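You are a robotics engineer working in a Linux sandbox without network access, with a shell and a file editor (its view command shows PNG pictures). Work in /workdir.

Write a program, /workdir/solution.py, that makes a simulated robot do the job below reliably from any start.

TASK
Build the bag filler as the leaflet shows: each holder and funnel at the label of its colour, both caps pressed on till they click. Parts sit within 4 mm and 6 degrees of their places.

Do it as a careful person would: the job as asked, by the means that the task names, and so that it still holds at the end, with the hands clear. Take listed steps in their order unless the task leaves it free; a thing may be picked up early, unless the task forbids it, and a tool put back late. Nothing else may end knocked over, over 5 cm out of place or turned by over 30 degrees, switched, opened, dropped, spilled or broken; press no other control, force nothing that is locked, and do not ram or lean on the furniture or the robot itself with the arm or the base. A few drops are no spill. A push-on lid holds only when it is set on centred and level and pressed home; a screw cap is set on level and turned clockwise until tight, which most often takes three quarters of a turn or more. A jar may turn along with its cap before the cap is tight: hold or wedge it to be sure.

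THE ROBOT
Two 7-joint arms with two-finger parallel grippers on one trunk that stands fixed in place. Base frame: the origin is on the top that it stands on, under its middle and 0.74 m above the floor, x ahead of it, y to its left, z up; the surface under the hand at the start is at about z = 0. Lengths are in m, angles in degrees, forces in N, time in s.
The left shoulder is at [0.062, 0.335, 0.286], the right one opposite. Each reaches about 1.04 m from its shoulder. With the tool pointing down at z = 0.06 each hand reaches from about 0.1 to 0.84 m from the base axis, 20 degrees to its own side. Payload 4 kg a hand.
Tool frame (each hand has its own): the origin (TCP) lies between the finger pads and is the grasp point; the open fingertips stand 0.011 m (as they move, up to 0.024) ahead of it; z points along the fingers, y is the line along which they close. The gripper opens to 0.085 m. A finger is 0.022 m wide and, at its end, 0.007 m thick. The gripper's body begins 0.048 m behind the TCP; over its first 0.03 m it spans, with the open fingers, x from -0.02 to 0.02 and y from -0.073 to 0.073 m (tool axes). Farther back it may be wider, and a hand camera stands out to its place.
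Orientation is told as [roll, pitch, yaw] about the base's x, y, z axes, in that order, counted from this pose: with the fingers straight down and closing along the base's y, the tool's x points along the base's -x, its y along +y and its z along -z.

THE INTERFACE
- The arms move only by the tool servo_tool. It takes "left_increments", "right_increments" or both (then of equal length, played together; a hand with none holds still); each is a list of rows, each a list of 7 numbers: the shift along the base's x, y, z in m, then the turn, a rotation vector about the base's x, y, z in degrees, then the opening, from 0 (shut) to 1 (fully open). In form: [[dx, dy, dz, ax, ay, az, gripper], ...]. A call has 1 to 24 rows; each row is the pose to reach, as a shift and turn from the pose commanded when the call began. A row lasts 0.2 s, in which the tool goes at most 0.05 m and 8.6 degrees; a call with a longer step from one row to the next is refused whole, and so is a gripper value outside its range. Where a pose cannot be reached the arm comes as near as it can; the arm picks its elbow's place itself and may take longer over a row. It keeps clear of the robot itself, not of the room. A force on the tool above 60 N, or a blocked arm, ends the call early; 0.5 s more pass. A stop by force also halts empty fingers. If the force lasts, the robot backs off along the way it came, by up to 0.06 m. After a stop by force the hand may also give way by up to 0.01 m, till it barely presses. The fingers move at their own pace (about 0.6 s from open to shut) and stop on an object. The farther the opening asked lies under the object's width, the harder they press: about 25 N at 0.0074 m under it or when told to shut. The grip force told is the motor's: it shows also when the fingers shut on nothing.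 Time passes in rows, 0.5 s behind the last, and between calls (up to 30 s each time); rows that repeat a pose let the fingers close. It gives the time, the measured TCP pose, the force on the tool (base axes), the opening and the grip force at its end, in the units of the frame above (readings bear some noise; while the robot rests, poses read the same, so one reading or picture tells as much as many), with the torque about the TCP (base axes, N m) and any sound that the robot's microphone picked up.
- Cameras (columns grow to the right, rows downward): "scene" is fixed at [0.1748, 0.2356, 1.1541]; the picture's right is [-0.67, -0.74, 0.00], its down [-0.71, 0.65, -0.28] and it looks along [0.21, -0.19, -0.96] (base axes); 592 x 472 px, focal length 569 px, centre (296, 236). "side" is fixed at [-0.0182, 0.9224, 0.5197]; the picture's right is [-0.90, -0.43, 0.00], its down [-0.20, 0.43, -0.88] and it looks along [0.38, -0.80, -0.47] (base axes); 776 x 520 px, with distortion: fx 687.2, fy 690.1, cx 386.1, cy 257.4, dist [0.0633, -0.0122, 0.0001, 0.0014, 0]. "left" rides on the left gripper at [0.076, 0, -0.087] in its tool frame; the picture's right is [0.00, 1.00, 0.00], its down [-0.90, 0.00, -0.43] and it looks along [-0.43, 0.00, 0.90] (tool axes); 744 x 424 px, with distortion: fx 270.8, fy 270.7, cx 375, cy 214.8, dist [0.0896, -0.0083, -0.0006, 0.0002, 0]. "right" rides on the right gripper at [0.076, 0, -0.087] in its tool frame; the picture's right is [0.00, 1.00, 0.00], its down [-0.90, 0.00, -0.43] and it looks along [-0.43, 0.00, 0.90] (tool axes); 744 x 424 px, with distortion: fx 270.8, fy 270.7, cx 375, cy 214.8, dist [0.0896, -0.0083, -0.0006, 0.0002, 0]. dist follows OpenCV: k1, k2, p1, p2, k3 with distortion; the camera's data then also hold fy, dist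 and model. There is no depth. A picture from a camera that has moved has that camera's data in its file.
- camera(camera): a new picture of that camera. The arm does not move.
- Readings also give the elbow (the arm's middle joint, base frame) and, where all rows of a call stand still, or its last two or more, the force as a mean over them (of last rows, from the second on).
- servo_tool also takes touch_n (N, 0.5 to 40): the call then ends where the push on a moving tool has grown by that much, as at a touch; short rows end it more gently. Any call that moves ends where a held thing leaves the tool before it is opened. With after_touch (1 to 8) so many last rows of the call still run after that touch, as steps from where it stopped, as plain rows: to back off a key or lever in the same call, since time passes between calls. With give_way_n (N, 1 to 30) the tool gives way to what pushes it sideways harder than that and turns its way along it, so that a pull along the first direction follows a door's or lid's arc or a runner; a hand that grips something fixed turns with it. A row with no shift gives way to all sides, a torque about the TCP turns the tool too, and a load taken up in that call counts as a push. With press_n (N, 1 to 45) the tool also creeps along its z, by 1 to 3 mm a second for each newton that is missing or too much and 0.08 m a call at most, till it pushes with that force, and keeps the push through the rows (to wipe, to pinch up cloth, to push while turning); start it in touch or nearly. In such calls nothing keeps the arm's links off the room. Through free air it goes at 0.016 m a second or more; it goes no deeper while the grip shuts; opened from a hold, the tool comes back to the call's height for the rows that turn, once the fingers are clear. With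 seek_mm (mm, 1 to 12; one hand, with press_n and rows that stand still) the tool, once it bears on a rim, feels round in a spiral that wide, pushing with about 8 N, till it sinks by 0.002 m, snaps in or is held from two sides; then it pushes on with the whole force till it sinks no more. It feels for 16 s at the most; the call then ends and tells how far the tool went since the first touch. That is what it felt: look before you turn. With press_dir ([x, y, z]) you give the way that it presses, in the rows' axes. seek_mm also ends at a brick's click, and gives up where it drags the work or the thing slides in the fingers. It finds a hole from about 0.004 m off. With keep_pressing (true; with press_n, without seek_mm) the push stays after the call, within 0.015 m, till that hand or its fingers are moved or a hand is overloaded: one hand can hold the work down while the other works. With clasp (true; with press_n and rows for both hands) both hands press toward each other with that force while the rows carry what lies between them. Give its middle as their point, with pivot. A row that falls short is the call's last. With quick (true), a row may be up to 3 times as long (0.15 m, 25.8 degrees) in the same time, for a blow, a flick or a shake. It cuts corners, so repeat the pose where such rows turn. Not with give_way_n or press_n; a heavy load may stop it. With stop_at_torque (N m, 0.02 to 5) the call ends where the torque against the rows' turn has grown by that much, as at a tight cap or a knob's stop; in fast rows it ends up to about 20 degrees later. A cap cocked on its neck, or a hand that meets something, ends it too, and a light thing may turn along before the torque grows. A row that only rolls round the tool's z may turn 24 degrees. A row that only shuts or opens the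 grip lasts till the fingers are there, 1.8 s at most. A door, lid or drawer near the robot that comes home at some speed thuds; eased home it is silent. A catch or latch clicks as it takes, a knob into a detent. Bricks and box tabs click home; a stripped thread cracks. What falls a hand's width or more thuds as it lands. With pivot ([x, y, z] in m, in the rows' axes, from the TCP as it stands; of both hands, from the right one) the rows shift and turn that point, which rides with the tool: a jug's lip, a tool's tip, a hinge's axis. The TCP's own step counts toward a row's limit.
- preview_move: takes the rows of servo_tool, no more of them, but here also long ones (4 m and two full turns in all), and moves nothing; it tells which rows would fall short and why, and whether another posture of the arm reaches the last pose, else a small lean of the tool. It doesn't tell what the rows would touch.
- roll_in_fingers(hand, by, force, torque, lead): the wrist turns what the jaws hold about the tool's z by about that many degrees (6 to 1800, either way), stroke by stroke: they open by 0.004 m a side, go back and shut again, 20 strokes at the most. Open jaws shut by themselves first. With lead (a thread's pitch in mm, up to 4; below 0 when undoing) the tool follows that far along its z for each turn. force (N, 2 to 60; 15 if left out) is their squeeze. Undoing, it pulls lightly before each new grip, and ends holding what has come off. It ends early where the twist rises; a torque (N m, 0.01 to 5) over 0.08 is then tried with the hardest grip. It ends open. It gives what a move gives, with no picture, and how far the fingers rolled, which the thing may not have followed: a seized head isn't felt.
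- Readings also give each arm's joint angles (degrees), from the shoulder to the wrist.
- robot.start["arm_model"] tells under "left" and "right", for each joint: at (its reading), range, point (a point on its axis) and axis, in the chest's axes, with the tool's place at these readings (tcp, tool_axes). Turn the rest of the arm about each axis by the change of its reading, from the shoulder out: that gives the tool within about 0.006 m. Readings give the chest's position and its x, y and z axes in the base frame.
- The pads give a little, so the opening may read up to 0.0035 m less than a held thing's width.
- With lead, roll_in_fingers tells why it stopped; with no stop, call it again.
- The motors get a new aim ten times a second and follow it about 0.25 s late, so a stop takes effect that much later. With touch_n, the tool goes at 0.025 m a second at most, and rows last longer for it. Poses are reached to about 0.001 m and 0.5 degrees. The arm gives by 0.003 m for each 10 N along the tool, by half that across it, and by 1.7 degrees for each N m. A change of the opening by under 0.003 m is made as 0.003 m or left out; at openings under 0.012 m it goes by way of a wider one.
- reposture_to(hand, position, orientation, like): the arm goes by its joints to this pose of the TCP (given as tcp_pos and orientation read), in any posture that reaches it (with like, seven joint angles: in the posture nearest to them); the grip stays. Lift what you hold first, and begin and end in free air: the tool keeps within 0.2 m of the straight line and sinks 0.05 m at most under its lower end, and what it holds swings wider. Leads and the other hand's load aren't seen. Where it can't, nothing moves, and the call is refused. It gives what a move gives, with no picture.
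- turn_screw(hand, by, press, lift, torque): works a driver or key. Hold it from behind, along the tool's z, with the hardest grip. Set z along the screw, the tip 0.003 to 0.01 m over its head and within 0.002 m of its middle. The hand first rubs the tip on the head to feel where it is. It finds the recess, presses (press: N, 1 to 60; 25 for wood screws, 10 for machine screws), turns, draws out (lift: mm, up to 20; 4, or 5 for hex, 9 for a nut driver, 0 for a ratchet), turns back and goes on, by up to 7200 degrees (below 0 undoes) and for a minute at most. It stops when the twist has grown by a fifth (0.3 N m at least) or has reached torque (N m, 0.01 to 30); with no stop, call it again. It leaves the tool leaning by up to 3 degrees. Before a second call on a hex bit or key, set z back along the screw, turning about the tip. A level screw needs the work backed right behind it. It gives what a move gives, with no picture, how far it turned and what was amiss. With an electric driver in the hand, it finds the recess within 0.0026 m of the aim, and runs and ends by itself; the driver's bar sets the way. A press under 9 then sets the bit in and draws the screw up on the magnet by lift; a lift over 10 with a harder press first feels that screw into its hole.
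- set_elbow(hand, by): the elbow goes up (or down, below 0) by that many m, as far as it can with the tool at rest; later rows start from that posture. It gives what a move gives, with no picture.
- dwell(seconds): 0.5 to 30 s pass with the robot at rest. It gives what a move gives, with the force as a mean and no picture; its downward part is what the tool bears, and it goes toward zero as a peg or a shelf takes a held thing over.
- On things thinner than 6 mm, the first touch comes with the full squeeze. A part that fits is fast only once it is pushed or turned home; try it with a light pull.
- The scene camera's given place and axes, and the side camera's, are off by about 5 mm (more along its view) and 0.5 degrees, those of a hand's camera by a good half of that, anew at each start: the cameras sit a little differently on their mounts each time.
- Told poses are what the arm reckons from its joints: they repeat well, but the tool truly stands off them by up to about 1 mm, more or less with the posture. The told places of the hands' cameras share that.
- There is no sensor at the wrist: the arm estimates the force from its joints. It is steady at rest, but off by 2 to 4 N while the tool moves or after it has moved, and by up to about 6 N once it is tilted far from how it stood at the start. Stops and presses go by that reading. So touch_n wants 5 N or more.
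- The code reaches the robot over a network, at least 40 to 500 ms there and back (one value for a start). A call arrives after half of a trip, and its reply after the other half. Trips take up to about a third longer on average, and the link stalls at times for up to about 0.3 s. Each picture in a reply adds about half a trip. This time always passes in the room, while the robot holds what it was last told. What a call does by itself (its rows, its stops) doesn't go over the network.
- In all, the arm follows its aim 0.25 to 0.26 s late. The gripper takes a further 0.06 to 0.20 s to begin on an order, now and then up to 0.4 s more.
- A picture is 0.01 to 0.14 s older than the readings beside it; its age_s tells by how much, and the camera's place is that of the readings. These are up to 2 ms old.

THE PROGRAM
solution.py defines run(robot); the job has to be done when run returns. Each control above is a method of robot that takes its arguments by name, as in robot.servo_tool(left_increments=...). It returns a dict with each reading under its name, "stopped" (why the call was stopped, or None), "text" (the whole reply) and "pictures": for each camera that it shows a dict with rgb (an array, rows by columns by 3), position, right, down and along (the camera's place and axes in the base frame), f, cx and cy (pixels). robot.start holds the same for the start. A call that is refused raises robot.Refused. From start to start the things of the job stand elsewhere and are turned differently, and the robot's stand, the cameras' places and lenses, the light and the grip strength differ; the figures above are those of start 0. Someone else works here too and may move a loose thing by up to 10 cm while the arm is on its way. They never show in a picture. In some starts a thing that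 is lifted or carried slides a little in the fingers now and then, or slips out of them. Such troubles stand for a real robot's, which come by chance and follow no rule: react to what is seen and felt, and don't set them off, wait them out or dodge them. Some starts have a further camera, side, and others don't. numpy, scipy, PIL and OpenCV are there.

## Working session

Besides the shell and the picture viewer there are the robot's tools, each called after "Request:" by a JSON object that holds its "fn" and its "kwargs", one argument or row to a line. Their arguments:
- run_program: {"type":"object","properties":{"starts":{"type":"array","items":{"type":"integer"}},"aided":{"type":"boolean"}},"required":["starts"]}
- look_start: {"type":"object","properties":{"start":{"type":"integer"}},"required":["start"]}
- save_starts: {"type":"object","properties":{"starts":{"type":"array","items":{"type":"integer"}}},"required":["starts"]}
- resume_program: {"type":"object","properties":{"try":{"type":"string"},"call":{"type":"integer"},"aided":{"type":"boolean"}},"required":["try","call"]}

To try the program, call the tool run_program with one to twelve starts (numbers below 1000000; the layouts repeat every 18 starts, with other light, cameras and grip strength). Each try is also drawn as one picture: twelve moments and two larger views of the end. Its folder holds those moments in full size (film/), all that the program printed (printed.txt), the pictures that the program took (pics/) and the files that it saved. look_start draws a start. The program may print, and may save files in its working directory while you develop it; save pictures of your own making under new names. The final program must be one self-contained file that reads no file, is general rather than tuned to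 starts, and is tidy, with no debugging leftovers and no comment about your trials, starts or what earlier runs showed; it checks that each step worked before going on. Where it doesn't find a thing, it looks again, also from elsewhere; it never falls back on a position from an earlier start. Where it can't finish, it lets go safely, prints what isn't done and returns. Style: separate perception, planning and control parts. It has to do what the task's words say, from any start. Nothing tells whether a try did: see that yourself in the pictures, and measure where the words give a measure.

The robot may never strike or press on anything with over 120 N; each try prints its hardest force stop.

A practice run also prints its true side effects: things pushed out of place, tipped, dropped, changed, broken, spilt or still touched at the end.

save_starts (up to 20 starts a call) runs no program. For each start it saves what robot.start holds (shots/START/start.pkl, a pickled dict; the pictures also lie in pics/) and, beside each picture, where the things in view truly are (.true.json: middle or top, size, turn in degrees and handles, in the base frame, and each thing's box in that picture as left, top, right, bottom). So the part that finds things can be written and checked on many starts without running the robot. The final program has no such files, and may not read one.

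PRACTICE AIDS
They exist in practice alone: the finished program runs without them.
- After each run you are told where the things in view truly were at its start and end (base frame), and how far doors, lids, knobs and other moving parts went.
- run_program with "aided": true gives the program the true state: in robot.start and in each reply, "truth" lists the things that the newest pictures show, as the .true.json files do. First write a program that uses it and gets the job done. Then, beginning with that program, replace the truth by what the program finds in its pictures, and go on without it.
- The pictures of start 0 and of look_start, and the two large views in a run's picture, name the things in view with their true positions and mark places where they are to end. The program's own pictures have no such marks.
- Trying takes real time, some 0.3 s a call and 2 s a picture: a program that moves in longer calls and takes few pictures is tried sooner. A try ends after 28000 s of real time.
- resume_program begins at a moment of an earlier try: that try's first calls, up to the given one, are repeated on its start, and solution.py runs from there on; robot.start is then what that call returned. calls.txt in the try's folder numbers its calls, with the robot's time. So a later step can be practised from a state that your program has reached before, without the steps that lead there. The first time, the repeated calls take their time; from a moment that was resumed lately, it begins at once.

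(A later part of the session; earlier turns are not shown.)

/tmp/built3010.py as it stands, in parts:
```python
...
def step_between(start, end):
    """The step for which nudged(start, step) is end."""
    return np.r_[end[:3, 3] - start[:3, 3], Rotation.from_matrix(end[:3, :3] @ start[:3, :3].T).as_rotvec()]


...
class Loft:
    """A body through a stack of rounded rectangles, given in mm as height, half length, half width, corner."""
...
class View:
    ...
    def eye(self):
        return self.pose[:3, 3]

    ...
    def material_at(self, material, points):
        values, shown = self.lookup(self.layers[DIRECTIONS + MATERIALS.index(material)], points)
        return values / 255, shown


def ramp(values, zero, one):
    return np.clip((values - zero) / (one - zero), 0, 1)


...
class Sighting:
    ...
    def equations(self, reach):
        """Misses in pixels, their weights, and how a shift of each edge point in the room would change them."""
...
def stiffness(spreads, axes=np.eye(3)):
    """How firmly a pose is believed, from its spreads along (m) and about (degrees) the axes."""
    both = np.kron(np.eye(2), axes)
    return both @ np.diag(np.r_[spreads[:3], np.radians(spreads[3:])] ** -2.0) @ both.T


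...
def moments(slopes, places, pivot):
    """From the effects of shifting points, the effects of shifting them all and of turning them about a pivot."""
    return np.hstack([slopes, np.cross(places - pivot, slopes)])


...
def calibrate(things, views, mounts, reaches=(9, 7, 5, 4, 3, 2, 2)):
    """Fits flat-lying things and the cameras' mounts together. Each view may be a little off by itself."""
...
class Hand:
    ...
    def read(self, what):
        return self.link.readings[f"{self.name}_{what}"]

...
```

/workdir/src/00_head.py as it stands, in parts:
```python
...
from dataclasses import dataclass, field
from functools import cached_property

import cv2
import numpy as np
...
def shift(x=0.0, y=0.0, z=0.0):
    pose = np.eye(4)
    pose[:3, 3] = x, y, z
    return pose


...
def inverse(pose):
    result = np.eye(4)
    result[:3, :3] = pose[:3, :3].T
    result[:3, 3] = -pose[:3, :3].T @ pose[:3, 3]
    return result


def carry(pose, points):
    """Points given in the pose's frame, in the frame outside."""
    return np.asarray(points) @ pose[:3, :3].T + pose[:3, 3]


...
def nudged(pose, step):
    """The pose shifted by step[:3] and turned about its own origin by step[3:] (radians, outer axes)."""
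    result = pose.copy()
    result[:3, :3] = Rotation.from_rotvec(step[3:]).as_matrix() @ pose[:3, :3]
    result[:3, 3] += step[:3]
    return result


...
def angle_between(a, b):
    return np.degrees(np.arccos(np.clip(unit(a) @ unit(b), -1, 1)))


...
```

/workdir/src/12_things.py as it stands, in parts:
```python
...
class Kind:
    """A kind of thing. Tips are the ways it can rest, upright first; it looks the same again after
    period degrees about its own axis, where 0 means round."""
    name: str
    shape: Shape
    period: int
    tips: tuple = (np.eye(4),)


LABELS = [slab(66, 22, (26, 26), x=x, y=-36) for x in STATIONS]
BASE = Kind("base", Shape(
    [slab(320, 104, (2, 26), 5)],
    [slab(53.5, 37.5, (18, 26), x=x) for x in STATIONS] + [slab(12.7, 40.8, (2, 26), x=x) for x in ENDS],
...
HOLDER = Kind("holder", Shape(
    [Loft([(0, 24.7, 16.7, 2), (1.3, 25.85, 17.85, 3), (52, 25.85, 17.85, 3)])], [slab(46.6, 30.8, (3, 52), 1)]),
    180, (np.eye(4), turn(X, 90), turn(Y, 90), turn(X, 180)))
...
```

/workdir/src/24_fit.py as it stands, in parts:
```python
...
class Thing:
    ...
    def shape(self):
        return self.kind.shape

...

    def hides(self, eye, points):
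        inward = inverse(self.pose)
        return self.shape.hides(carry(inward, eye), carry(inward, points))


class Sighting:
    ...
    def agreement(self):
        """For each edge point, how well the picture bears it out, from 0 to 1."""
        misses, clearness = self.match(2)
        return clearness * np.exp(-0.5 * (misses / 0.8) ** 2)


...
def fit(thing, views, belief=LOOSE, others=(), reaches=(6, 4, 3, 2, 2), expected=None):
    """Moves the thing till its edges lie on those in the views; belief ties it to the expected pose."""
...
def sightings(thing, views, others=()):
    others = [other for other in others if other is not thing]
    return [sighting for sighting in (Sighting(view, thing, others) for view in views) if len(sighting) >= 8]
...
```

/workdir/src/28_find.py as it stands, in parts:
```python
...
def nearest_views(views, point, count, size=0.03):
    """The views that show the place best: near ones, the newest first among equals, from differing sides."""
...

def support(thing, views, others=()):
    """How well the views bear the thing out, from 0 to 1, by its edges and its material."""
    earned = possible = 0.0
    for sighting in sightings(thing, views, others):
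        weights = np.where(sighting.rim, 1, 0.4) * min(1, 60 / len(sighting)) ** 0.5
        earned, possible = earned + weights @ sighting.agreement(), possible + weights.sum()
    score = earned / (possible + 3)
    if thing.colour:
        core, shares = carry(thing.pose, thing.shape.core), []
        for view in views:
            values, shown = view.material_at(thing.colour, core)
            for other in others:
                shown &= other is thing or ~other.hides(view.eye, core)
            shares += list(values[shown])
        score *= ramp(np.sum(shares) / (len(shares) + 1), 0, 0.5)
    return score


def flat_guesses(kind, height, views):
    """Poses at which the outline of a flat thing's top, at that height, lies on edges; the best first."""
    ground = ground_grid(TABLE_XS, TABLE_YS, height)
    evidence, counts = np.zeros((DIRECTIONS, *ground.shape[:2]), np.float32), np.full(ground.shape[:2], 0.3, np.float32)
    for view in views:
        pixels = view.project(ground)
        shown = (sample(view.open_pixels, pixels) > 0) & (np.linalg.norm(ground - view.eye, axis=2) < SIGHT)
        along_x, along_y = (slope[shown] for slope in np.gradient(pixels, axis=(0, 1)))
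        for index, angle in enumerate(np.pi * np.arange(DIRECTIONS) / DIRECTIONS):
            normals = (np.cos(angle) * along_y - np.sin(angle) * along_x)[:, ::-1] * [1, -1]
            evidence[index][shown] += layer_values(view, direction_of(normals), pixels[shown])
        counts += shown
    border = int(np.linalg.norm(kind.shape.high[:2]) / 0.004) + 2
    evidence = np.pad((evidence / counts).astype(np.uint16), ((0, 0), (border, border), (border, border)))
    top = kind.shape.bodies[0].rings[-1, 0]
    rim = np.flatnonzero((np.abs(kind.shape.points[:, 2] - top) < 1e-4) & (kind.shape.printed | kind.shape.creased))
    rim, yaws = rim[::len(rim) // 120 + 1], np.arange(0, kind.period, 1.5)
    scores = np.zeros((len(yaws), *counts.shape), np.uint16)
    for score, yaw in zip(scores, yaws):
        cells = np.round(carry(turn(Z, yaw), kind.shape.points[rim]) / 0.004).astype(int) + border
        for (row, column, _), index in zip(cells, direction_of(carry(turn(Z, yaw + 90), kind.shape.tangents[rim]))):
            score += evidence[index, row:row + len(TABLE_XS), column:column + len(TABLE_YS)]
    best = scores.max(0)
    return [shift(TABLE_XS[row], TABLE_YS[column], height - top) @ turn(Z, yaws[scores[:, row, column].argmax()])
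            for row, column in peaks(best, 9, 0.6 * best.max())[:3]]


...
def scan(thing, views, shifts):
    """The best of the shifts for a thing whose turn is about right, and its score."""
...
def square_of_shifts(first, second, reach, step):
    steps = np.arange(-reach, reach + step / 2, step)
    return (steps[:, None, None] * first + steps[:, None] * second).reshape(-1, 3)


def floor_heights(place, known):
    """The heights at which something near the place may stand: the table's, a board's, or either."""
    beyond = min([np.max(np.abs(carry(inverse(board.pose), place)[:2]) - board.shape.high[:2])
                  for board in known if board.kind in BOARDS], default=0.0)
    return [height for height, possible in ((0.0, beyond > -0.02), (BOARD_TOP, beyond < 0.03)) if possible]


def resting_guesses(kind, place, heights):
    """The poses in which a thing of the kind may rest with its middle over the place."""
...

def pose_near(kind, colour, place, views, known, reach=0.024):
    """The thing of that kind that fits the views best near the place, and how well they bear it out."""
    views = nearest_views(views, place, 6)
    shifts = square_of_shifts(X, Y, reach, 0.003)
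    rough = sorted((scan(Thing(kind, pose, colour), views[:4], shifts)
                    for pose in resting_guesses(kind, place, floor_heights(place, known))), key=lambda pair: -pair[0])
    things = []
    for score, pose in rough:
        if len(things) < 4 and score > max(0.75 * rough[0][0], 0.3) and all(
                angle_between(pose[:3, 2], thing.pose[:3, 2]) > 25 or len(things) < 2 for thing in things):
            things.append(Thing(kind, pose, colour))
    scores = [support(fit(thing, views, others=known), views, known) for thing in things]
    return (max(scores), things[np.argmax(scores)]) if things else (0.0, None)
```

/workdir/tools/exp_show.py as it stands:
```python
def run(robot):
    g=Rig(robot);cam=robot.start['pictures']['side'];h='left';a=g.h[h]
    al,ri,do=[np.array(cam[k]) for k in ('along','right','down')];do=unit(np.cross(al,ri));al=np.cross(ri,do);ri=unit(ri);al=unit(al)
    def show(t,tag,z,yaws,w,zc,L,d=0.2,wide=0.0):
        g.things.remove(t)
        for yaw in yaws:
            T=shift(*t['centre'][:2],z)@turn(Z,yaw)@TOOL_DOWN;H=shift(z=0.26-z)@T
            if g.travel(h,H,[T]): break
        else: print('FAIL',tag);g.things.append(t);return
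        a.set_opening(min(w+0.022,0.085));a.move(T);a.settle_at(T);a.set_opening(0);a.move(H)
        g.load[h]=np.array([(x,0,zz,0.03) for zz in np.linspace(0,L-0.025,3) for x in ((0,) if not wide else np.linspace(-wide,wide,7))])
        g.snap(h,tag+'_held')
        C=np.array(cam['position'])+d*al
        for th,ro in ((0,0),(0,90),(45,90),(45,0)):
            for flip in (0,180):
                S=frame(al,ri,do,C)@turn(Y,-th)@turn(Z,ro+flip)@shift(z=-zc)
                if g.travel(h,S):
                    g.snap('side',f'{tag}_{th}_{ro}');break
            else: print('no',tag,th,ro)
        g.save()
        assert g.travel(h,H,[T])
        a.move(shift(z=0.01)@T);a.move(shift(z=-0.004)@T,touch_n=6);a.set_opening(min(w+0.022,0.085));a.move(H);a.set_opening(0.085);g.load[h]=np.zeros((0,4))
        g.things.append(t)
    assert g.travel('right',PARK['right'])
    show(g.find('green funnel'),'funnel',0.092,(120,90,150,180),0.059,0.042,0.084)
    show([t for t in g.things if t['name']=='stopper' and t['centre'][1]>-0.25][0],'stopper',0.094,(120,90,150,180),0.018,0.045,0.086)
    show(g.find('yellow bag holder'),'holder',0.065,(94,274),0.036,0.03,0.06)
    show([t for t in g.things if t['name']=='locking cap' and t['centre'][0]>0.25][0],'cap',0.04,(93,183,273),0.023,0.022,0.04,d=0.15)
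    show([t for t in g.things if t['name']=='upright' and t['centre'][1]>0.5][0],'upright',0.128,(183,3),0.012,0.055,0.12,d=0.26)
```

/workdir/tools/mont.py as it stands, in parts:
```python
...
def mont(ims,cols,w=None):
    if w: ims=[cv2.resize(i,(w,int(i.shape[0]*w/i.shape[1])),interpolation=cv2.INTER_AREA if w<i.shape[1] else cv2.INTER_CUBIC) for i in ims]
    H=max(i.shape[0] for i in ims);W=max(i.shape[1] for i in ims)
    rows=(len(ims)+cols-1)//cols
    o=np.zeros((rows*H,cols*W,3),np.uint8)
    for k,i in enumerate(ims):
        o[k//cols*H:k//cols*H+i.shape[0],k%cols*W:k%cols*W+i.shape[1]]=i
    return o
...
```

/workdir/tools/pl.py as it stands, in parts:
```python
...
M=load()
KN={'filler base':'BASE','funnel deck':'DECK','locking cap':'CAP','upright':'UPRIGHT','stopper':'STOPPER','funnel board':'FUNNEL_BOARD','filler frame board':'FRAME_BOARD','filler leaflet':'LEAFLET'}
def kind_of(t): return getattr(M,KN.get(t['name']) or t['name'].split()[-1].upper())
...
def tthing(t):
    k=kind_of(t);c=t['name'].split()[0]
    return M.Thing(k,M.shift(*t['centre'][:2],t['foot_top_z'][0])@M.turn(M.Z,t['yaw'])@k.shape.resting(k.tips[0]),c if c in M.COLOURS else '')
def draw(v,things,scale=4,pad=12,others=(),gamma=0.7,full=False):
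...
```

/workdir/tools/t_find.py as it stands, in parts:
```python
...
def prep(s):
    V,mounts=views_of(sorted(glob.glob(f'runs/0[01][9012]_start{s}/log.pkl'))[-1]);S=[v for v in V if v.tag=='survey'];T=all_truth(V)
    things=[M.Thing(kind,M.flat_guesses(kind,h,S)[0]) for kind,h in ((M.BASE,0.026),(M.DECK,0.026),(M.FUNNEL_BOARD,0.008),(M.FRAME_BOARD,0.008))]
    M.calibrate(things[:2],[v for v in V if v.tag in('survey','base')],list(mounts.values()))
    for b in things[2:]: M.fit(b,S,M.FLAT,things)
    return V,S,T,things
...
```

View /workdir/view/a.png

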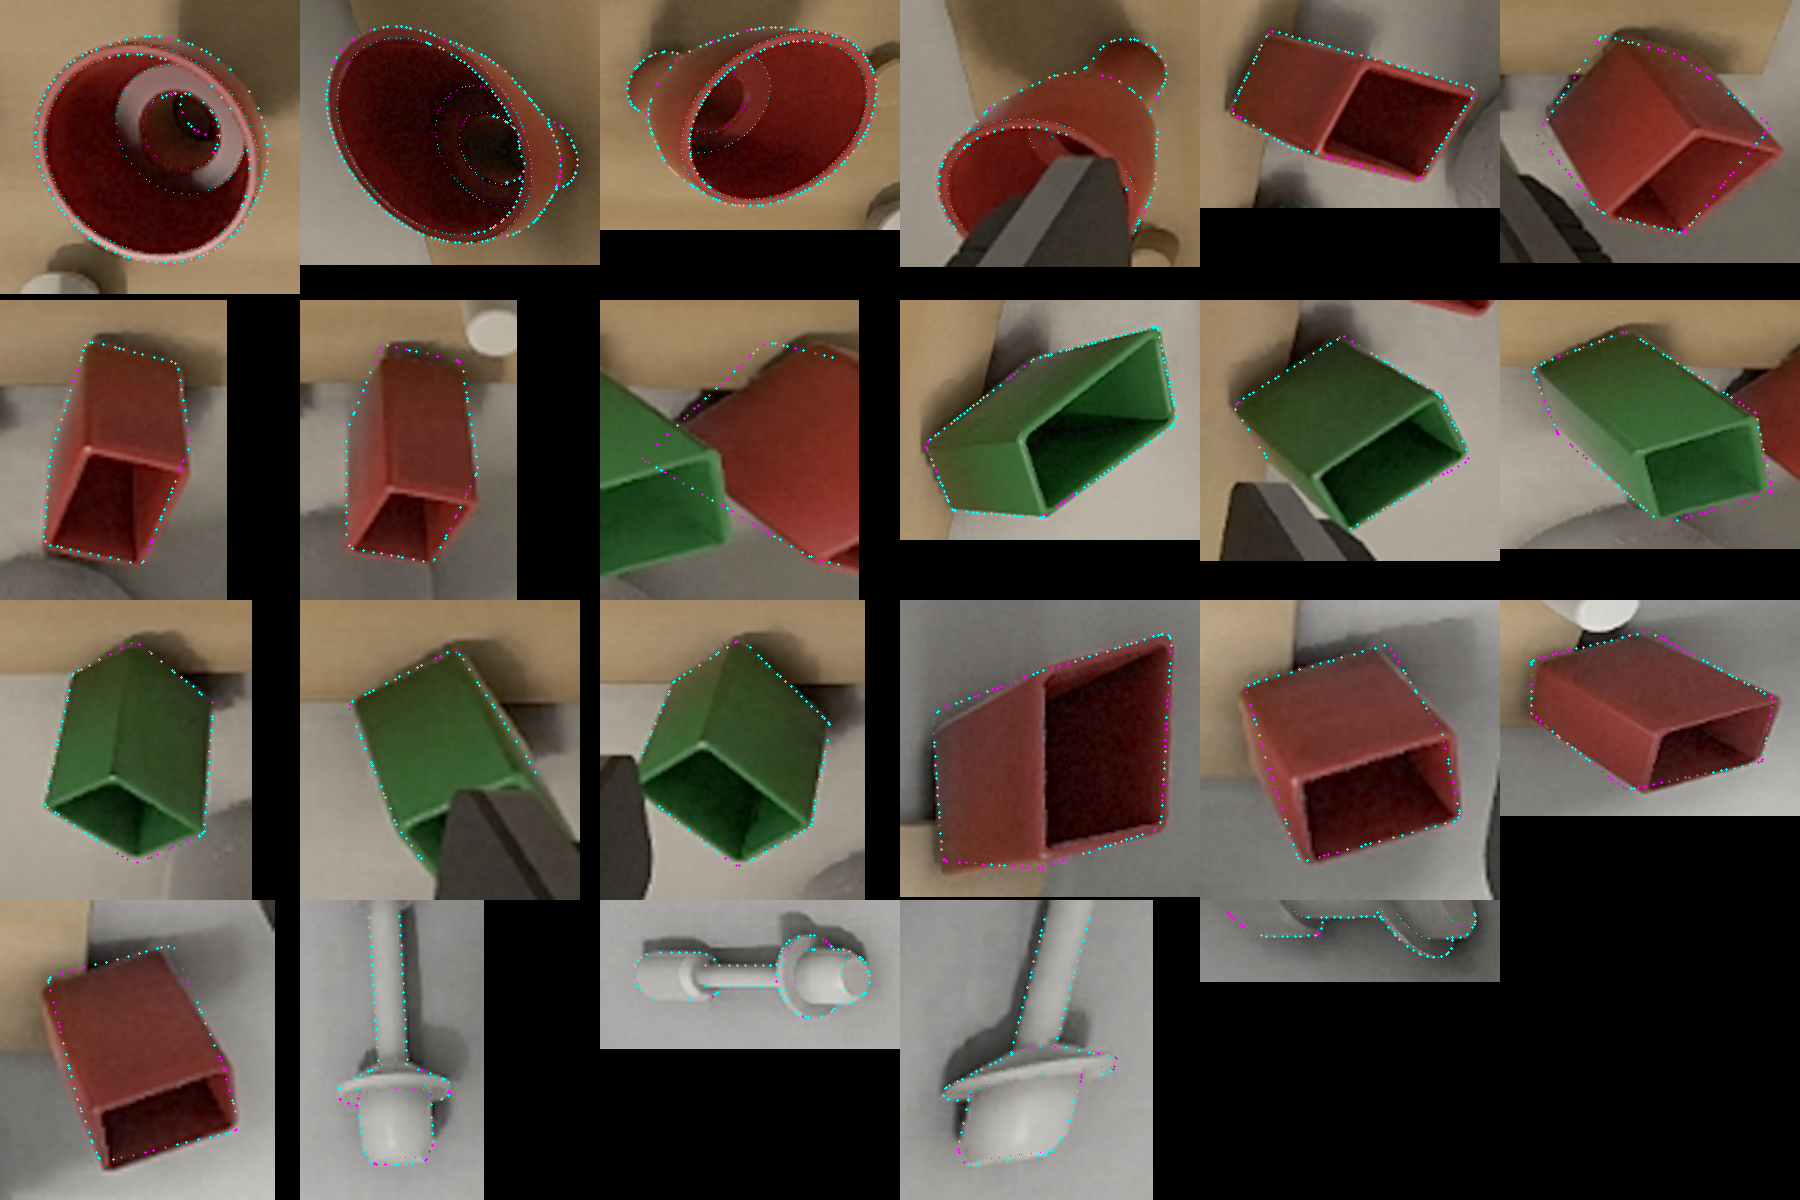

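```bash
cd /workdir && python3 - <<'EOF'
p='/workdir/src/28_find.py';s=open(p).read()
a=s.index("def support(");b=s.index("def flat_guesses")
s=s[:a]+'''def edge_evidence(thing, views, others=()):
    """How much of the thing's edges the views bear out, and how much they should show."""
    earned = possible = 0.0
    for sighting in sightings(thing, views, others):
        weights = np.where(sighting.rim, 1, 0.4) * min(1, 200 / len(sighting)) ** 0.5
        earned, possible = earned + weights @ sighting.agreement(), possible + weights.sum()
    return earned, possible


def material_share(thing, views, others=()):
    """How much of the thing shows its material, from 0 to 1."""
    core, shares = carry(thing.pose, thing.shape.core), []
    for view in views:
        values, shown = view.material_at(thing.colour, core)
        for other in others:
            shown &= other is thing or ~other.hides(view.eye, core)
        shares += list(values[shown])
    return np.sum(shares) / (len(shares) + 1)


def support(thing, views, others=()):
    """How well the views bear the thing out, from 0 to 1, by its edges and its material."""
    earned, possible = edge_evidence(thing, views, others)
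    return earned / (possible + 3) * (ramp(material_share(thing, views, others), 0, 0.3) if thing.colour else 1)


def likeliest(things, views, others=()):
    """Of several poses for one thing, the one that explains the most edges and misses the fewest."""
    return max(things, key=lambda thing: np.dot(edge_evidence(thing, views, others), (1, -0.4)))


'''+s[b:]
a=s.index("def pose_near(")
s=s[:a]+'''def leaned(thing, views):
    """The thing, tipped step by step for as long as it then fits the views better."""
    shifts = np.array(list(itertools.product((-0.002, 0, 0.002), repeat=3)))
    centring, (score, pose) = shift(*thing.shape.middle), scan(thing, views, shifts)
    for degrees in (9, 9, 5):
        turns = np.radians(degrees) * np.vstack([np.eye(3), -np.eye(3)])
        poses = [nudged(pose @ centring, np.r_[0, 0, 0, about]) @ inverse(centring) for about in turns]
        score, pose = max([(score, pose)] + [scan(thing.at(pose), views, shifts) for pose in poses], key=itemgetter(0))
    return thing.at(pose)


def pose_near(kind, colour, place, views, known, reach=0.024):
    """The thing of that kind that fits the views best near the place, and how well they bear it out."""
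    views = nearest_views(views, place, 6)
    shifts = square_of_shifts(X, Y, reach, 0.003)
    rough = sorted((scan(Thing(kind, pose, colour), views[:4], shifts)
                    for pose in resting_guesses(kind, place, floor_heights(place, known))), key=itemgetter(0))
    things = []
    for score, pose in rough[::-1]:
        if len(things) < 6 and score > max(0.75 * rough[-1][0], 0.3) and all(
                angle_between(pose[:3, 2], thing.pose[:3, 2]) > 25 for thing in things):
            things.append(Thing(kind, pose, colour))
    if not things:
        return 0.0, None
    if kind.may_lean:
        things += [leaned(thing, views[:4]) for thing in things if thing.pose[2, 2] > -0.5]
    best = likeliest([fit(thing, views, others=known) for thing in things], views, known)
    return support(best, views, known), best
'''
open(p,'w').write(s)
p='/workdir/src/24_fit.py';s=open(p).read()
s=s.replace('''    def hides(self, eye, points):
        inward''','''    def at(self, pose):
        return Thing(self.kind, pose, self.colour)

    def hides(self, eye, points):
        inward''')
open(p,'w').write(s)
p='/workdir/src/00_head.py';s=open(p).read()
s=s.replace("from functools import cached_property\n","from functools import cached_property\nfrom operator import itemgetter\n")
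open(p,'w').write(s)
p='/workdir/src/12_things.py';s=open(p).read()
s=s.replace('''    tips: tuple = (np.eye(4),)
''','''    tips: tuple = (np.eye(4),)

    @property
    def may_lean(self):
        return self.shape.high[2] < 0.06
''')
s=s.replace("[Loft([(0, 24.7, 16.7, 2), (1.3, 25.85, 17.85, 3), (52, 25.85, 17.85, 3)])]","[Loft([(0, 24.7, 16.7, 1), (1.3, 25.85, 17.85, 2), (52, 25.85, 17.85, 2)])]")
open(p,'w').write(s)
EOF
export OMP_NUM_THREADS=1; python3 tools/t_find2.py 0 5 2 > /tmp/o1 & python3 tools/t_find2.py 10 12 7 > /tmp/o2; wait; cat /tmp/o1 /tmp/o2
```

```text
== 0
upright brown 4.3 17 0.76*[-1, 0, 0]t0/0 0.77*[0, 1, 0]t0/0 - 0.43 x
funnel red 3.6 3 0.30 0.46*[1, 0, 0]t2/0 x
funnel yellow 6.5 5 0.33 0.33 0.82*[0, 1, -1]t0/0 - 0.24
funnel green 4.5 3 0.32 0.82*[0, 1, 0]t0/0 -
holder red 9.3 3 0.61*[-1, 0, -2]t74/13 0.18 0.05
holder yellow 6.7 4 0.79*[0, 0, 0]t0/0 - 0.31 0.00
holder green 11.4 2 0.74*[0, 0, 0]t12/12 0.30
cap black 6.2 2 0.96*[-1, 1, 0]t1/0 0.94*[-1, 0, 0]t0/0
stopper white 12.8 142 0.82*[0, 0, 0]t0/0 0.82*[0, 0, 0]t0/0 0.86*[0, 0, 0]t0/0 0.17 x 0.17 0.19 0.20 x 0.32 0.19 0.20 0.30 x
== 5
upright brown 4.0 14 0.67*[-1, 0, 0]t0/0 0.59*[-1, 0, 0]t1/0 0.26 0.55 x
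funnel red 6.5 7 0.31 0.66*[0, 0, -1]t1/0 - 0.31 0.31
funnel yellow 4.5 4 0.34 0.59*[-1, -1, -2]t78/77 0.29 0.29
funnel green 3.7 4 0.34 0.51*[1, -2, -1]t1/0 - 0.32
holder red 7.7 3 0.65*[1, -1, 0]t92/90 0.00 0.03
holder yellow 6.5 2 0.72*[0, -1, 0]t0/0 0.48
holder green 7.0 2 0.64*[0, 0, -1]t0/0 0.20
cap black 9.8 10 0.47 0.93*[0, -1, 0]t1/0 0.95*[0, -1, 0]t1/0 0.39 0.36
stopper white 8.6 177 0.67*[0, 0, 0]t0/0 0.70*[0, 0, 0]t0/0 0.77*[0, 0, 0]t0/0 0.26 0.28 0.23 0.18 0.31 0.34 x x x 0.30 x
== 2
upright brown 4.3 16 0.69*[0, -1, 0]t0/0 0.65*[0, 0, 0]t0/0 0.32*[3, -9, 0]t0/0 x x
funnel red 5.7 3 0.42*[-1, -1, 0]t0/0 0.27 0.27
funnel yellow 3.8 4 0.26 0.52*[1, -1, -1]t0/0 0.22 0.32
funnel green 5.5 5 0.28 0.59*[2, -1, -1]t0/0 0.27 - 0.17
holder red 5.2 3 0.62*[1, -1, 0]t1/0 - 0.24
holder yellow 8.8 5 0.55*[0, -2, -1]t1/0 - 0.30 0.00 0.00
holder green 7.3 2 0.59*[1, -2, -1]t0/0 0.11
cap black 5.8 17 0.37 0.35 0.82*[-1, 0, 0]t23/25 0.34 0.26
stopper white 7.1 147 0.55*[-2, -1, -1]t0/0 0.38*[0, 0, -1]t0/0 0.43*[-4, 0, 0]t97/97 0.25 0.21 0.31*[3, 0, -1]t96/97 x 0.24 0.19 x 0.14 0.22 0.28 0.25
== 10
upright brown 5.1 10 0.59*[0, 1, 0]t0/0 0.48*[1, 1, 0]t0/0 x 0.32 0.15
funnel red 5.5 4 0.33 0.34 0.74*[0, 0, 0]t0/0 0.24
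funnel yellow 7.2 5 0.32 0.78*[0, -1, 0]t77/77 0.30 0.37 0.28
funnel green 7.1 4 0.36 0.34 0.74*[0, 0, 0]t0/0 0.33
holder red 8.4 3 0.70*[-2, -1, -2]t11/12 0.53 0.10
holder yellow 6.9 3 0.65*[-1, 0, -2]t1/0 - 0.57
holder green 6.4 2 0.70*[-1, 0, 0]t0/0 0.64
cap black 6.2 13 0.41 0.35 0.93*[0, 0, 0]t0/0 0.30 0.92*[0, 0, 0]t0/0
stopper white 8.1 144 0.79*[0, 0, 0]t0/0 0.81*[0, 0, 0]t0/0 0.25 0.50*[-4, 0, 0]t96/97 x 0.19 0.19 0.23 - 0.23 0.18 x 0.27 0.30
== 12
upright brown 2.7 23 0.69*[0, -1, 0]t0/0 0.74*[0, -1, -1]t0/0 0.38*[1, -9, 0]t0/0 x 0.41
funnel red 2.7 4 0.36 0.67*[1, 0, 0]t0/0 - 0.36
funnel yellow 4.3 3 0.30 0.68*[1, 0, 0]t0/0 0.28
funnel green 2.6 3 0.34 0.69*[1, 0, 0]t0/0 -
holder red 5.8 3 0.59*[1, 0, 0]t1/0 0.25 0.00
holder yellow 8.3 6 0.65*[1, 0, 0]t1/0 - 0.02 0.02 0.00
holder green 4.7 2 0.57*[1, -1, -1]t1/0 0.00
cap black 8.6 8 0.87*[0, -1, 0]t86/86 0.92*[1, -1, -1]t2/0 0.33 0.38 0.36
stopper white 9.3 169 0.70*[1, 0, 0]t0/0 0.73*[1, 0, 0]t0/0 0.70*[1, 0, 0]t0/0 0.31 0.25 x 0.28 0.24 0.20 x x 0.18 0.36 0.26
== 7
upright brown 3.8 15 0.64*[1, 0, 0]t0/0 0.60*[0, 0, 0]t1/0 x 0.39 0.53
funnel red 3.6 3 0.33 0.81*[0, -1, 0]t0/0 0.24
funnel yellow 3.6 3 0.31 0.67*[0, 0, 0]t77/77 0.35
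funnel green 4.1 3 0.34 0.78*[0, -1, 0]t0/0 0.32
holder red 5.5 2 0.71*[0, -1, 1]t1/0 0.54
holder yellow 5.7 3 0.67*[0, 0, 0]t0/0 0.46 -
holder green 6.0 2 0.72*[0, -1, 0]t1/0 0.00
cap black 9.8 10 0.44 0.85*[0, 0, 1]t85/86 0.91*[0, 1, 0]t0/0 0.47 0.42
stopper white 5.6 145 0.73*[0, -1, 0]t0/0 0.83*[0, -1, 0]t0/0 0.81*[0, 0, 1]t0/0 x 0.20 x x 0.25 0.27 0.27 0.18 x 0.20 x
```

```bash
cd /workdir && cat > tools/t_b.py <<'EOF'
from t_find import *
ims=[]
for s,names in ((2,('red funnel','yellow bag holder','stopper','locking cap')),):
    V,S,T,things=prep(s)
    for n in names:
      for u in [t for t in T if t['name']==n]:
        k=kind_of(u);c=n.split()[0].replace('stopper','white').replace('locking','black')
        sc,t=M.pose_near(k,c,np.array(u['centre']),S,things);W=M.nearest_views(S,t.middle,6);print(n,u['centre'],round(sc,2),np.round(M.edge_evidence(t,W,things)),round(M.material_share(t,W,things),2))
        row=[draw(v,[t],260) for v in W];ims+=[i if i is not None else np.zeros((9,9,3),'uint8') for i in row+[None]*(6-len(row))]
cv2.imwrite('view/a.png',mont(ims,6))
EOF
rm -f view/a.png; python3 tools/t_b.py
```

```text
red funnel [0.395, -0.23, 0.05] 0.56 [500. 897.] 0.89
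yellow bag holder [0.153, -0.125, 0.034] 0.55 [460. 833.] 0.8
stopper [0.231, -0.108, 0.047] 0.64 [358. 558.] 0.73
stopper [0.529, -0.209, 0.013] 0.48 [201. 420.] 0.78
stopper [0.308, -0.305, 0.047] 0.54 [274. 508.] 0.79
locking cap [0.189, 0.576, 0.013] 0.82 [155. 187.] 0.9
locking cap [0.32, 0.491, 0.018] 0.7 [152. 215.] 0.48
```

View /workdir/view/a.png

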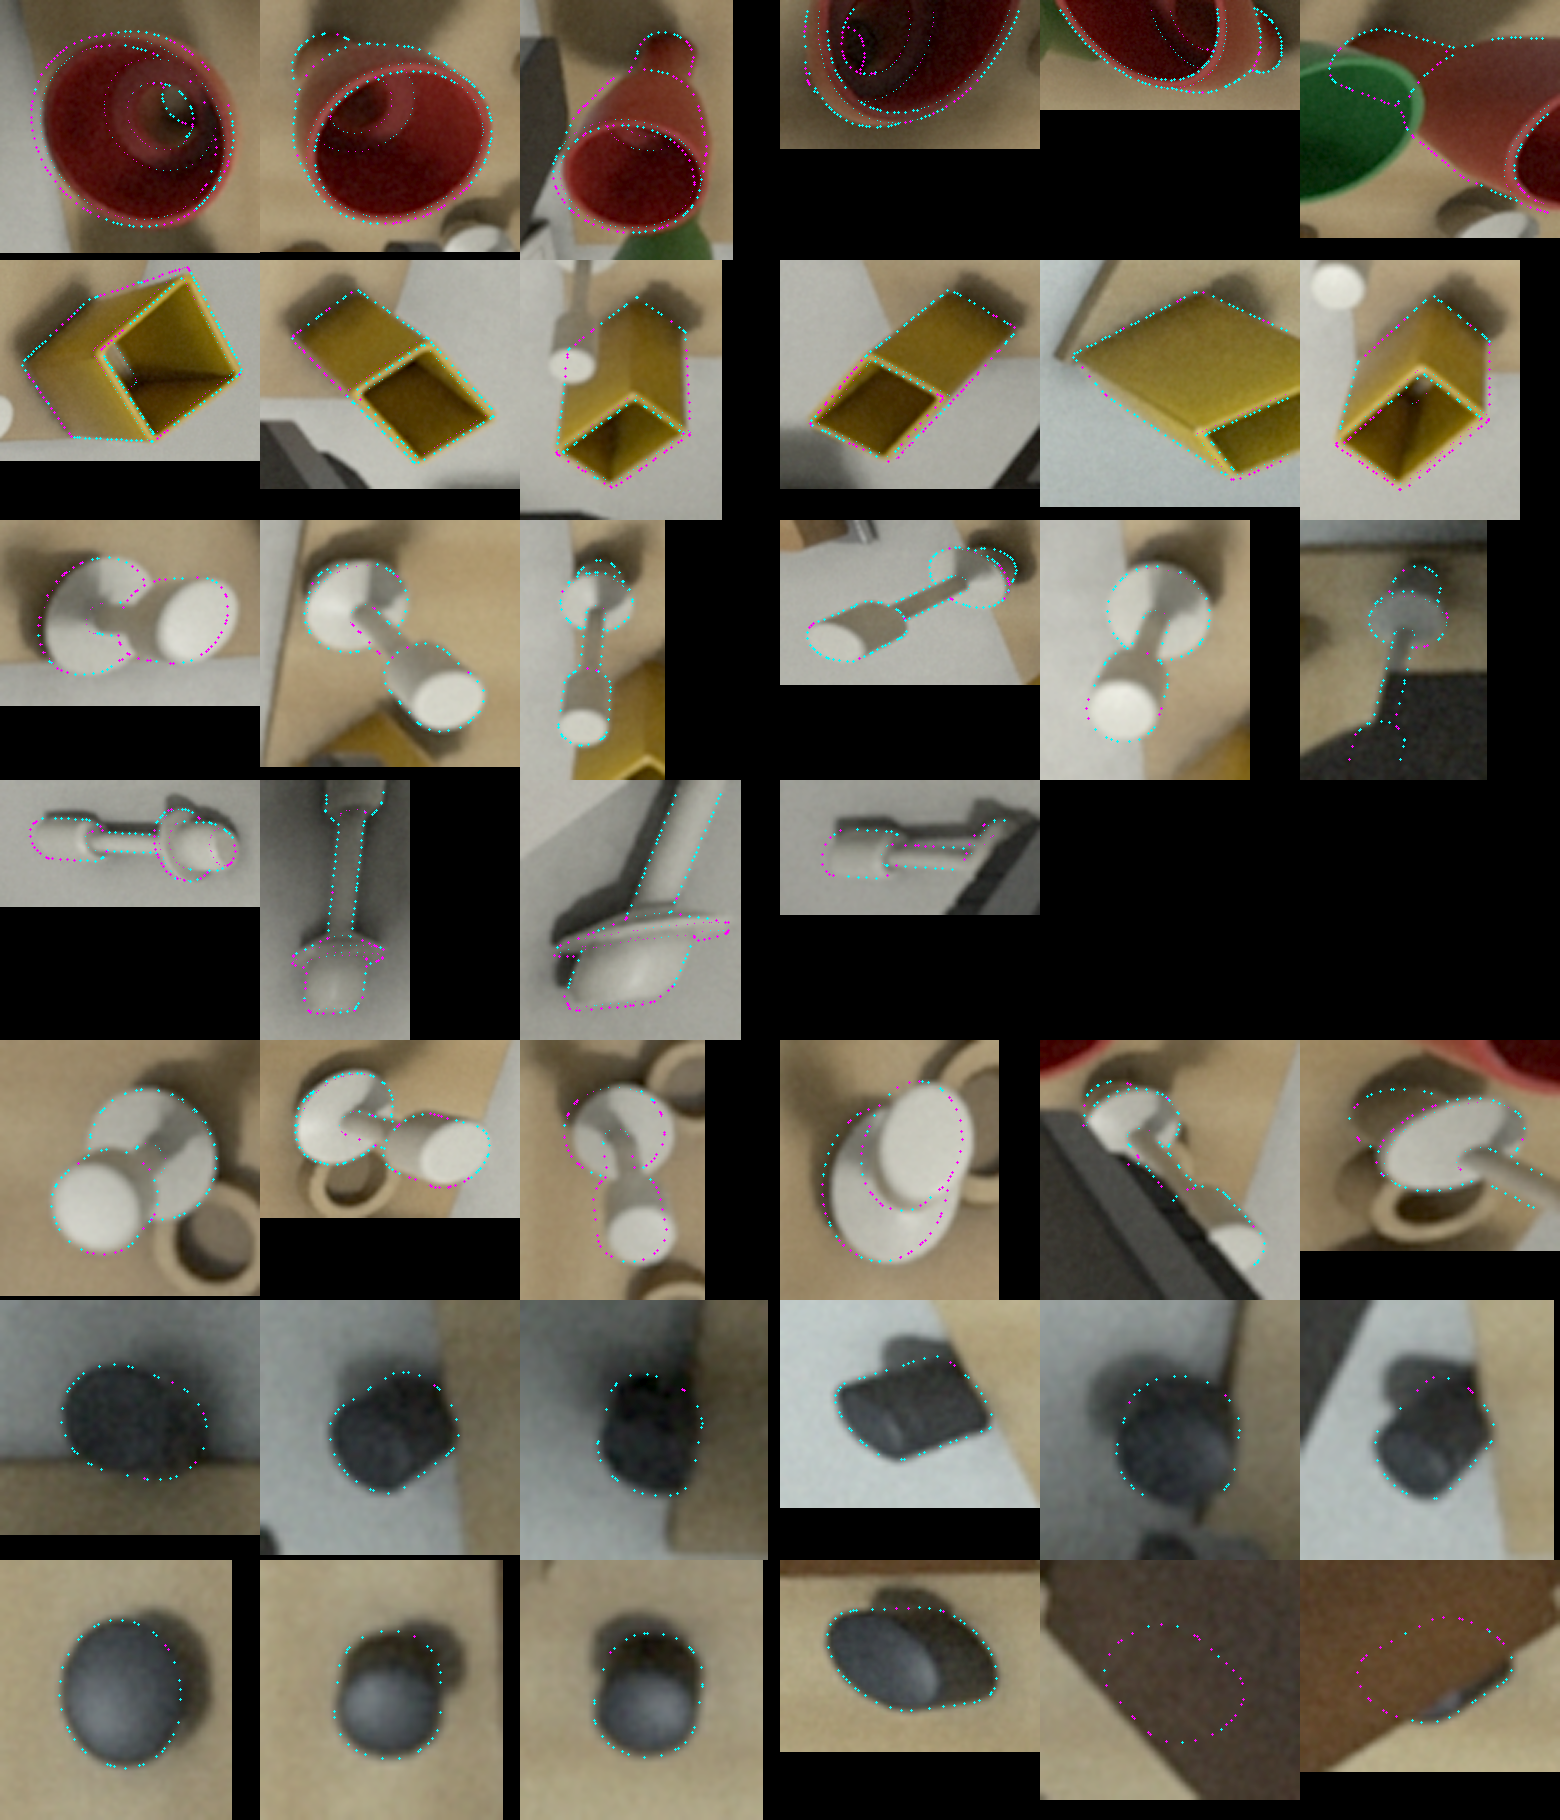

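```bash
cd /workdir && cat > tools/t_b.py <<'EOF'
from t_find import *
for s in (2,5):
    V,S,T,things=prep(s);mounts=list({id(v.mount):v.mount for v in V}.values());small=[]
    for u in T:
        k=kind_of(u)
        if k not in (M.FUNNEL,M.HOLDER,M.STOPPER,M.CAP,M.UPRIGHT) or u['tilt']>3: continue
        c=u['name'].split()[0].replace('stopper','white').replace('locking','black').replace('upright','brown')
        t=tthing(u);t.colour=c;small.append(M.fit(t,M.nearest_views(S,t.middle,6),M.FLAT))
    def rep(): print([(M.step_between(np.eye(4),m)*U).round(1).tolist() for m in mounts],[round(M.support(t,M.nearest_views(S,t.middle,6),small),2).item() for t in small])
    rep();t0=time.time()
    M.calibrate(things[:2]+small,V,mounts,(4,3,2,2));print(time.time()-t0);rep()
    for j,v in enumerate(V):
        H=M.stiffness((.002,.002,.002,.1,.1,.1));b=np.zeros(6);n=0
        for t in things[:2]+small:
            for sg in M.sightings(t,[v],small):
                m,w,sl,P=sg.equations(3);r=-M.moments(sl,P,v.eye);H=H+(r.T*w)@r;b+=(r.T*w)@m;n+=w.sum()
        print(j,v.hand[0],v.tag[:6],int(n),(np.linalg.solve(H,b)*U).round(1).tolist(),end=' | ' if j%2==0 else '\n')
EOF
python3 tools/t_b.py; grep -n "right" runs/009_start2/moves.txt | sed -n 1,28p | cut -c1-150
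```

```text
[[-0.4, 1.4, 0.7, 0.4, 0.0, -0.2], [1.7, 1.8, -0.5, -0.1, -0.1, -0.1]] [0.67, 0.68, 0.6, 0.55, 0.63, 0.49, 0.49, 0.55, 0.48, 0.5, 0.87]
4.979157209396362
[[-0.9, 1.5, 0.3, 0.4, 0.1, -0.2], [1.9, 1.7, -0.6, -0.1, -0.1, -0.1]] [0.67, 0.66, 0.56, 0.56, 0.63, 0.48, 0.51, 0.54, 0.5, 0.54, 0.85]
0 r survey 831 [0.4, 0.0, -0.1, -0.0, 0.0, -0.0] | 1 r survey 743 [-0.1, 0.5, -0.4, -0.0, -0.0, 0.0]
2 r survey 867 [-0.2, 0.2, 0.0, 0.0, -0.0, -0.0] | 3 r survey 764 [-0.1, 0.0, 0.2, -0.0, -0.0, -0.1]
4 r survey 498 [0.2, -0.4, 0.2, 0.0, 0.0, -0.0] | 5 r survey 278 [-0.1, 0.1, 0.3, -0.1, -0.1, -0.0]
6 r survey 359 [-0.1, 0.2, 0.2, -0.1, -0.0, -0.0] | 7 r survey 408 [-0.0, -0.0, -0.1, 0.0, -0.0, 0.0]
8 l survey 701 [0.1, -0.2, -0.3, 0.0, 0.0, -0.0] | 9 l survey 625 [0.2, -0.1, -0.1, 0.0, 0.0, 0.0]
10 l survey 342 [0.4, 0.4, 0.4, -0.0, -0.0, -0.0] | 11 l survey 286 [-0.0, 0.4, 0.3, -0.0, -0.0, -0.0]
12 l survey 626 [0.2, -0.0, 0.1, 0.0, 0.0, 0.0] | 13 l survey 760 [0.2, 0.1, -0.1, -0.0, -0.0, 0.0]
14 l survey 534 [0.2, -0.1, -0.1, -0.0, 0.0, 0.1] | 15 l survey 528 [-0.1, -0.2, -0.1, -0.0, -0.0, 0.0]
16 l survey 417 [-0.1, 0.2, 0.8, 0.0, 0.0, 0.1] | 17 l base 351 [0.1, -0.2, 0.1, 0.0, -0.0, 0.0]
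18 l base 737 [0.2, 0.2, -0.0, -0.0, -0.0, -0.0] | 19 l base 397 [-0.1, -0.1, -0.4, 0.0, -0.1, -0.1]
20 l odd lo 0 [0.0, 0.0, 0.0, 0.0, 0.0, 0.0] | 21 l odd lo 302 [-0.2, -0.0, 0.0, -0.0, 0.0, 0.0]
22 r base 341 [-0.3, 0.0, -0.4, 0.0, -0.1, -0.1] | 23 r base 790 [0.1, 0.4, -0.1, -0.0, 0.0, 0.0]
24 r base 327 [-0.3, 0.1, 0.2, -0.1, -0.0, 0.0] | 25 r odd st 269 [0.3, 0.1, 0.2, -0.0, -0.0, 0.0]
26 r odd st 57 [0.2, -0.1, 0.2, -0.0, 0.0, -0.0] | [[-4.4, -0.3, -2.4, -0.1, 0.3, 0.1], [-0.6, -1.3, -0.3, 0.1, -0.1, -0.2]] [0.64, 0.63, 0.65, 0.77, 0.72, 0.7, 0.63, 0.57, 0.69, 0.92, 0.94]
5.01963472366333
[[-3.2, 0.4, -3.2, -0.0, 0.0, -0.0], [-1.2, -1.1, -0.5, 0.2, -0.1, -0.2]] [0.57, 0.63, 0.67, 0.77, 0.71, 0.72, 0.62, 0.68, 0.74, 0.93, 0.94]
0 r survey 671 [-0.2, -0.9, 0.3, 0.1, -0.0, -0.0] | 1 r survey 852 [-0.2, -0.8, 0.4, 0.1, -0.1, -0.0]
2 r survey 744 [-0.2, -0.1, 0.2, 0.1, -0.0, -0.0] | 3 r survey 662 [-0.1, 0.3, 0.1, 0.0, -0.0, 0.0]
4 r survey 747 [0.1, -0.6, 0.2, 0.1, -0.0, -0.0] | 5 r survey 327 [-0.3, -1.2, 0.8, 0.1, -0.0, -0.0]
6 r survey 502 [-0.0, -0.4, 0.5, -0.0, -0.0, 0.0] | 7 r survey 749 [-0.2, -0.2, 0.3, -0.0, -0.1, 0.0]
8 r survey 609 [-0.3, 0.1, 0.1, -0.0, -0.0, -0.0] | 9 l survey 917 [0.1, -0.0, -0.3, 0.0, 0.0, -0.0]
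10 l survey 647 [0.1, 0.0, -0.1, 0.0, 0.0, -0.0] | 11 l survey 345 [-0.1, 0.4, 0.2, 0.0, -0.0, -0.0]
12 l survey 126 [-0.1, 0.3, 0.0, -0.0, 0.0, -0.0] | 13 l survey 393 [-0.3, 0.1, 0.0, -0.0, -0.0, 0.0]
14 l survey 766 [0.1, 0.0, 0.1, 0.0, 0.0, 0.0] | 15 l survey 507 [0.5, -0.0, 0.2, 0.0, 0.0, -0.0]
16 l survey 660 [0.0, -0.0, -0.1, 0.0, -0.1, 0.0] | 17 l survey 398 [-0.3, 0.2, 0.4, 0.0, -0.0, 0.0]
18 l base 424 [0.4, 0.0, -0.0, 0.0, -0.0, -0.0] | 19 l base 685 [0.1, -0.1, 0.1, 0.1, -0.0, -0.0]
20 l base 497 [0.4, 0.0, 0.1, 0.0, 0.0, 0.0] | 21 r base 629 [-0.3, 0.0, -0.3, 0.0, -0.1, 0.0]
22 r base 523 [-0.4, -0.2, 0.1, 0.1, -0.0, -0.0] | 23 r base 485 [-0.1, -0.2, -0.2, -0.0, 0.1, 0.0]
24 r odd re 307 [-0.1, -0.4, 0.6, -0.1, -0.0, -0.0] | 25 r odd re 13 [-0.2, -0.1, -0.3, -0.0, 0.0, -0.0]
26 r odd ye 445 [0.1, -0.7, -0.2, 0.1, -0.0, -0.0] | 27 r odd ye 35 [0.5, -0.2, 0.4, 0.0, 0.0, 0.0]
4:  servo right 2 2.9 [0.5461, -0.2619, 0.2242] [-27  45 -67  83  42  79 136] F [0.3, -1.3, 0.3] 0.0853  
5:  repos right 0 2.5 [0.5267, -0.2393, 0.2172] [-26  46 -70  85  43  80 107] F [0.6, 0.2, -0.2] 0.0853  
6:  repos right 0 2.5 [0.5069, -0.2184, 0.212] [-24  48 -74  88  45  82  77] F [0.1, -2.7, 1.1] 0.0853  
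7:  servo right 3 1.4 [0.5018, -0.2131, 0.2111] [-23  47 -72  88  43  81  70] F [0.1, -1.5, -0.3] 0.0853  
8:  repos right 0 2.7 [0.4826, -0.1953, 0.2083] [-23  52 -82  91  50  86  37] F [-0.1, -1.3, 0.4] 0.0853  
9:  servo right 7 2.2 [0.464, -0.1777, 0.2071] [-21  47 -77  94  45  80  10] F [0.0, -1.0, -1.2] 0.0853  
10:  repos right 0 1.2 [0.4642, -0.1777, 0.207] [-22  51 -83  93  49  84   6] F [-0.5, -0.5, -0.8] 0.0853  
11:  servo right 6 2.0 [0.4494, -0.1657, 0.2068] [-20  47 -78  95  45  80 -14] F [-0.3, -0.9, 0.6] 0.0853  
12:  repos right 0 1.3 [0.4498, -0.1655, 0.2067] [-21  53 -86  95  51  86 -20] F [-0.9, -1.3, 0.8] 0.0853  
13:  servo right 7 2.2 [0.4328, -0.1513, 0.2083] [-19  46 -81  98  47  79 -46] F [-0.9, -0.9, 0.2] 0.0853  
14:  repos right 0 1.4 [0.4333, -0.1513, 0.2081] [-19  54 -90  98  54  87 -53] F [-0.4, -0.5, -0.7] 0.0853  
15:  servo right 6 2.0 [0.4204, -0.1401, 0.2102] [-19  49 -86 101  50  80 -76] F [0.8, -2.1, -0.1] 0.0853  
16:  servo right 8 2.9 [0.4194, 0.0606, 0.2093] [ 15  55 -75  76  52  86 -84] F [-0.2, 0.2, -1.0] 0.0853  
17:  servo right 6 2.4 [0.2992, 0.0288, 0.2083] [  13   48  -79   95   47   80 -100] F [0.2, -0.9, 0.2] 0.0853  
18:  repos right 0 1.4 [0.2991, 0.0299, 0.2081] [  13   55  -89   95   54   87 -106] F [-1.0, -1.5, 0.3] 0.0853  
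19:  servo right 2 1.2 [0.2804, 0.0197, 0.2097] [  12   53  -90   99   53   85 -109] F [-1.5, -0.6, 1.0] 0.0853  
20:  servo right 7 2.6 [0.2794, -0.1596, 0.2094] [ -21   53 -109  122   49   84 -105] F [-0.8, -0.9, -0.5] 0.0853  
21:  servo right 10 3.8 [0.2333, -0.3124, 0.2145] [ -38   55 -119  130   38   98  -71] F [1.9, -2.6, -0.3] 0.0853  
22:  repos right 0 2.2 [0.2326, -0.3123, 0.2144] [ -53   35 -108  130   34   81  -45] F [-0.1, -2.7, -1.1] 0.0853  
23:  servo right 3 1.4 [0.2396, -0.3211, 0.2098] [ -61   36 -109  130   35   78  -49] F [-0.8, -0.8, -1.4] 0.0853  
24:  repos right 0 1.5 [0.2386, -0.3207, 0.2102] [ -66   29 -106  130   31   73  -40] F [-1.0, -0.1, -2.0] 0.0853  
25:  servo right 3 1.3 [0.2598, -0.3366, 0.2092] [ -75   32 -107  129   33   71  -41] F [-0.4, -0.3, -0.4] 0.0853  
26:  repos right 0 1.6 [0.2797, -0.3605, 0.2099] [ -89   28 -106  129   31   63  -34] F [-0.9, -1.2, 0.7] 0.0853  
27:  servo right 16 4.5 [0.3306, -0.3592, 0.2098] [-67  10 -67 122  11  54 -96] F [-0.9, -2.1, 0.4] 0.0853  
28:  servo right 7 2.6 [0.3294, -0.2002, 0.21] [ -29   15  -65  118   17   56 -135] F [0.4, -1.3, 0.7] 0.0853  
29:  servo right 4 2.1 [0.3423, -0.1007, 0.2137] [ -10   21  -62  113   23   54 -147] F [-0.3, -0.9, -0.6] 0.0853  
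30:  repos right 0 2.0 [0.3426, -0.1014, 0.2134] [   6   14  -39  113   11   51 -135] F [0.5, 0.0, -0.3] 0.0853  
31:  servo right 2 1.2 [0.3361, -0.0678, 0.2083] [  17   19  -33  107   12   56 -143] F [-0.3, -0.5, -0.9] 0.0853  
```

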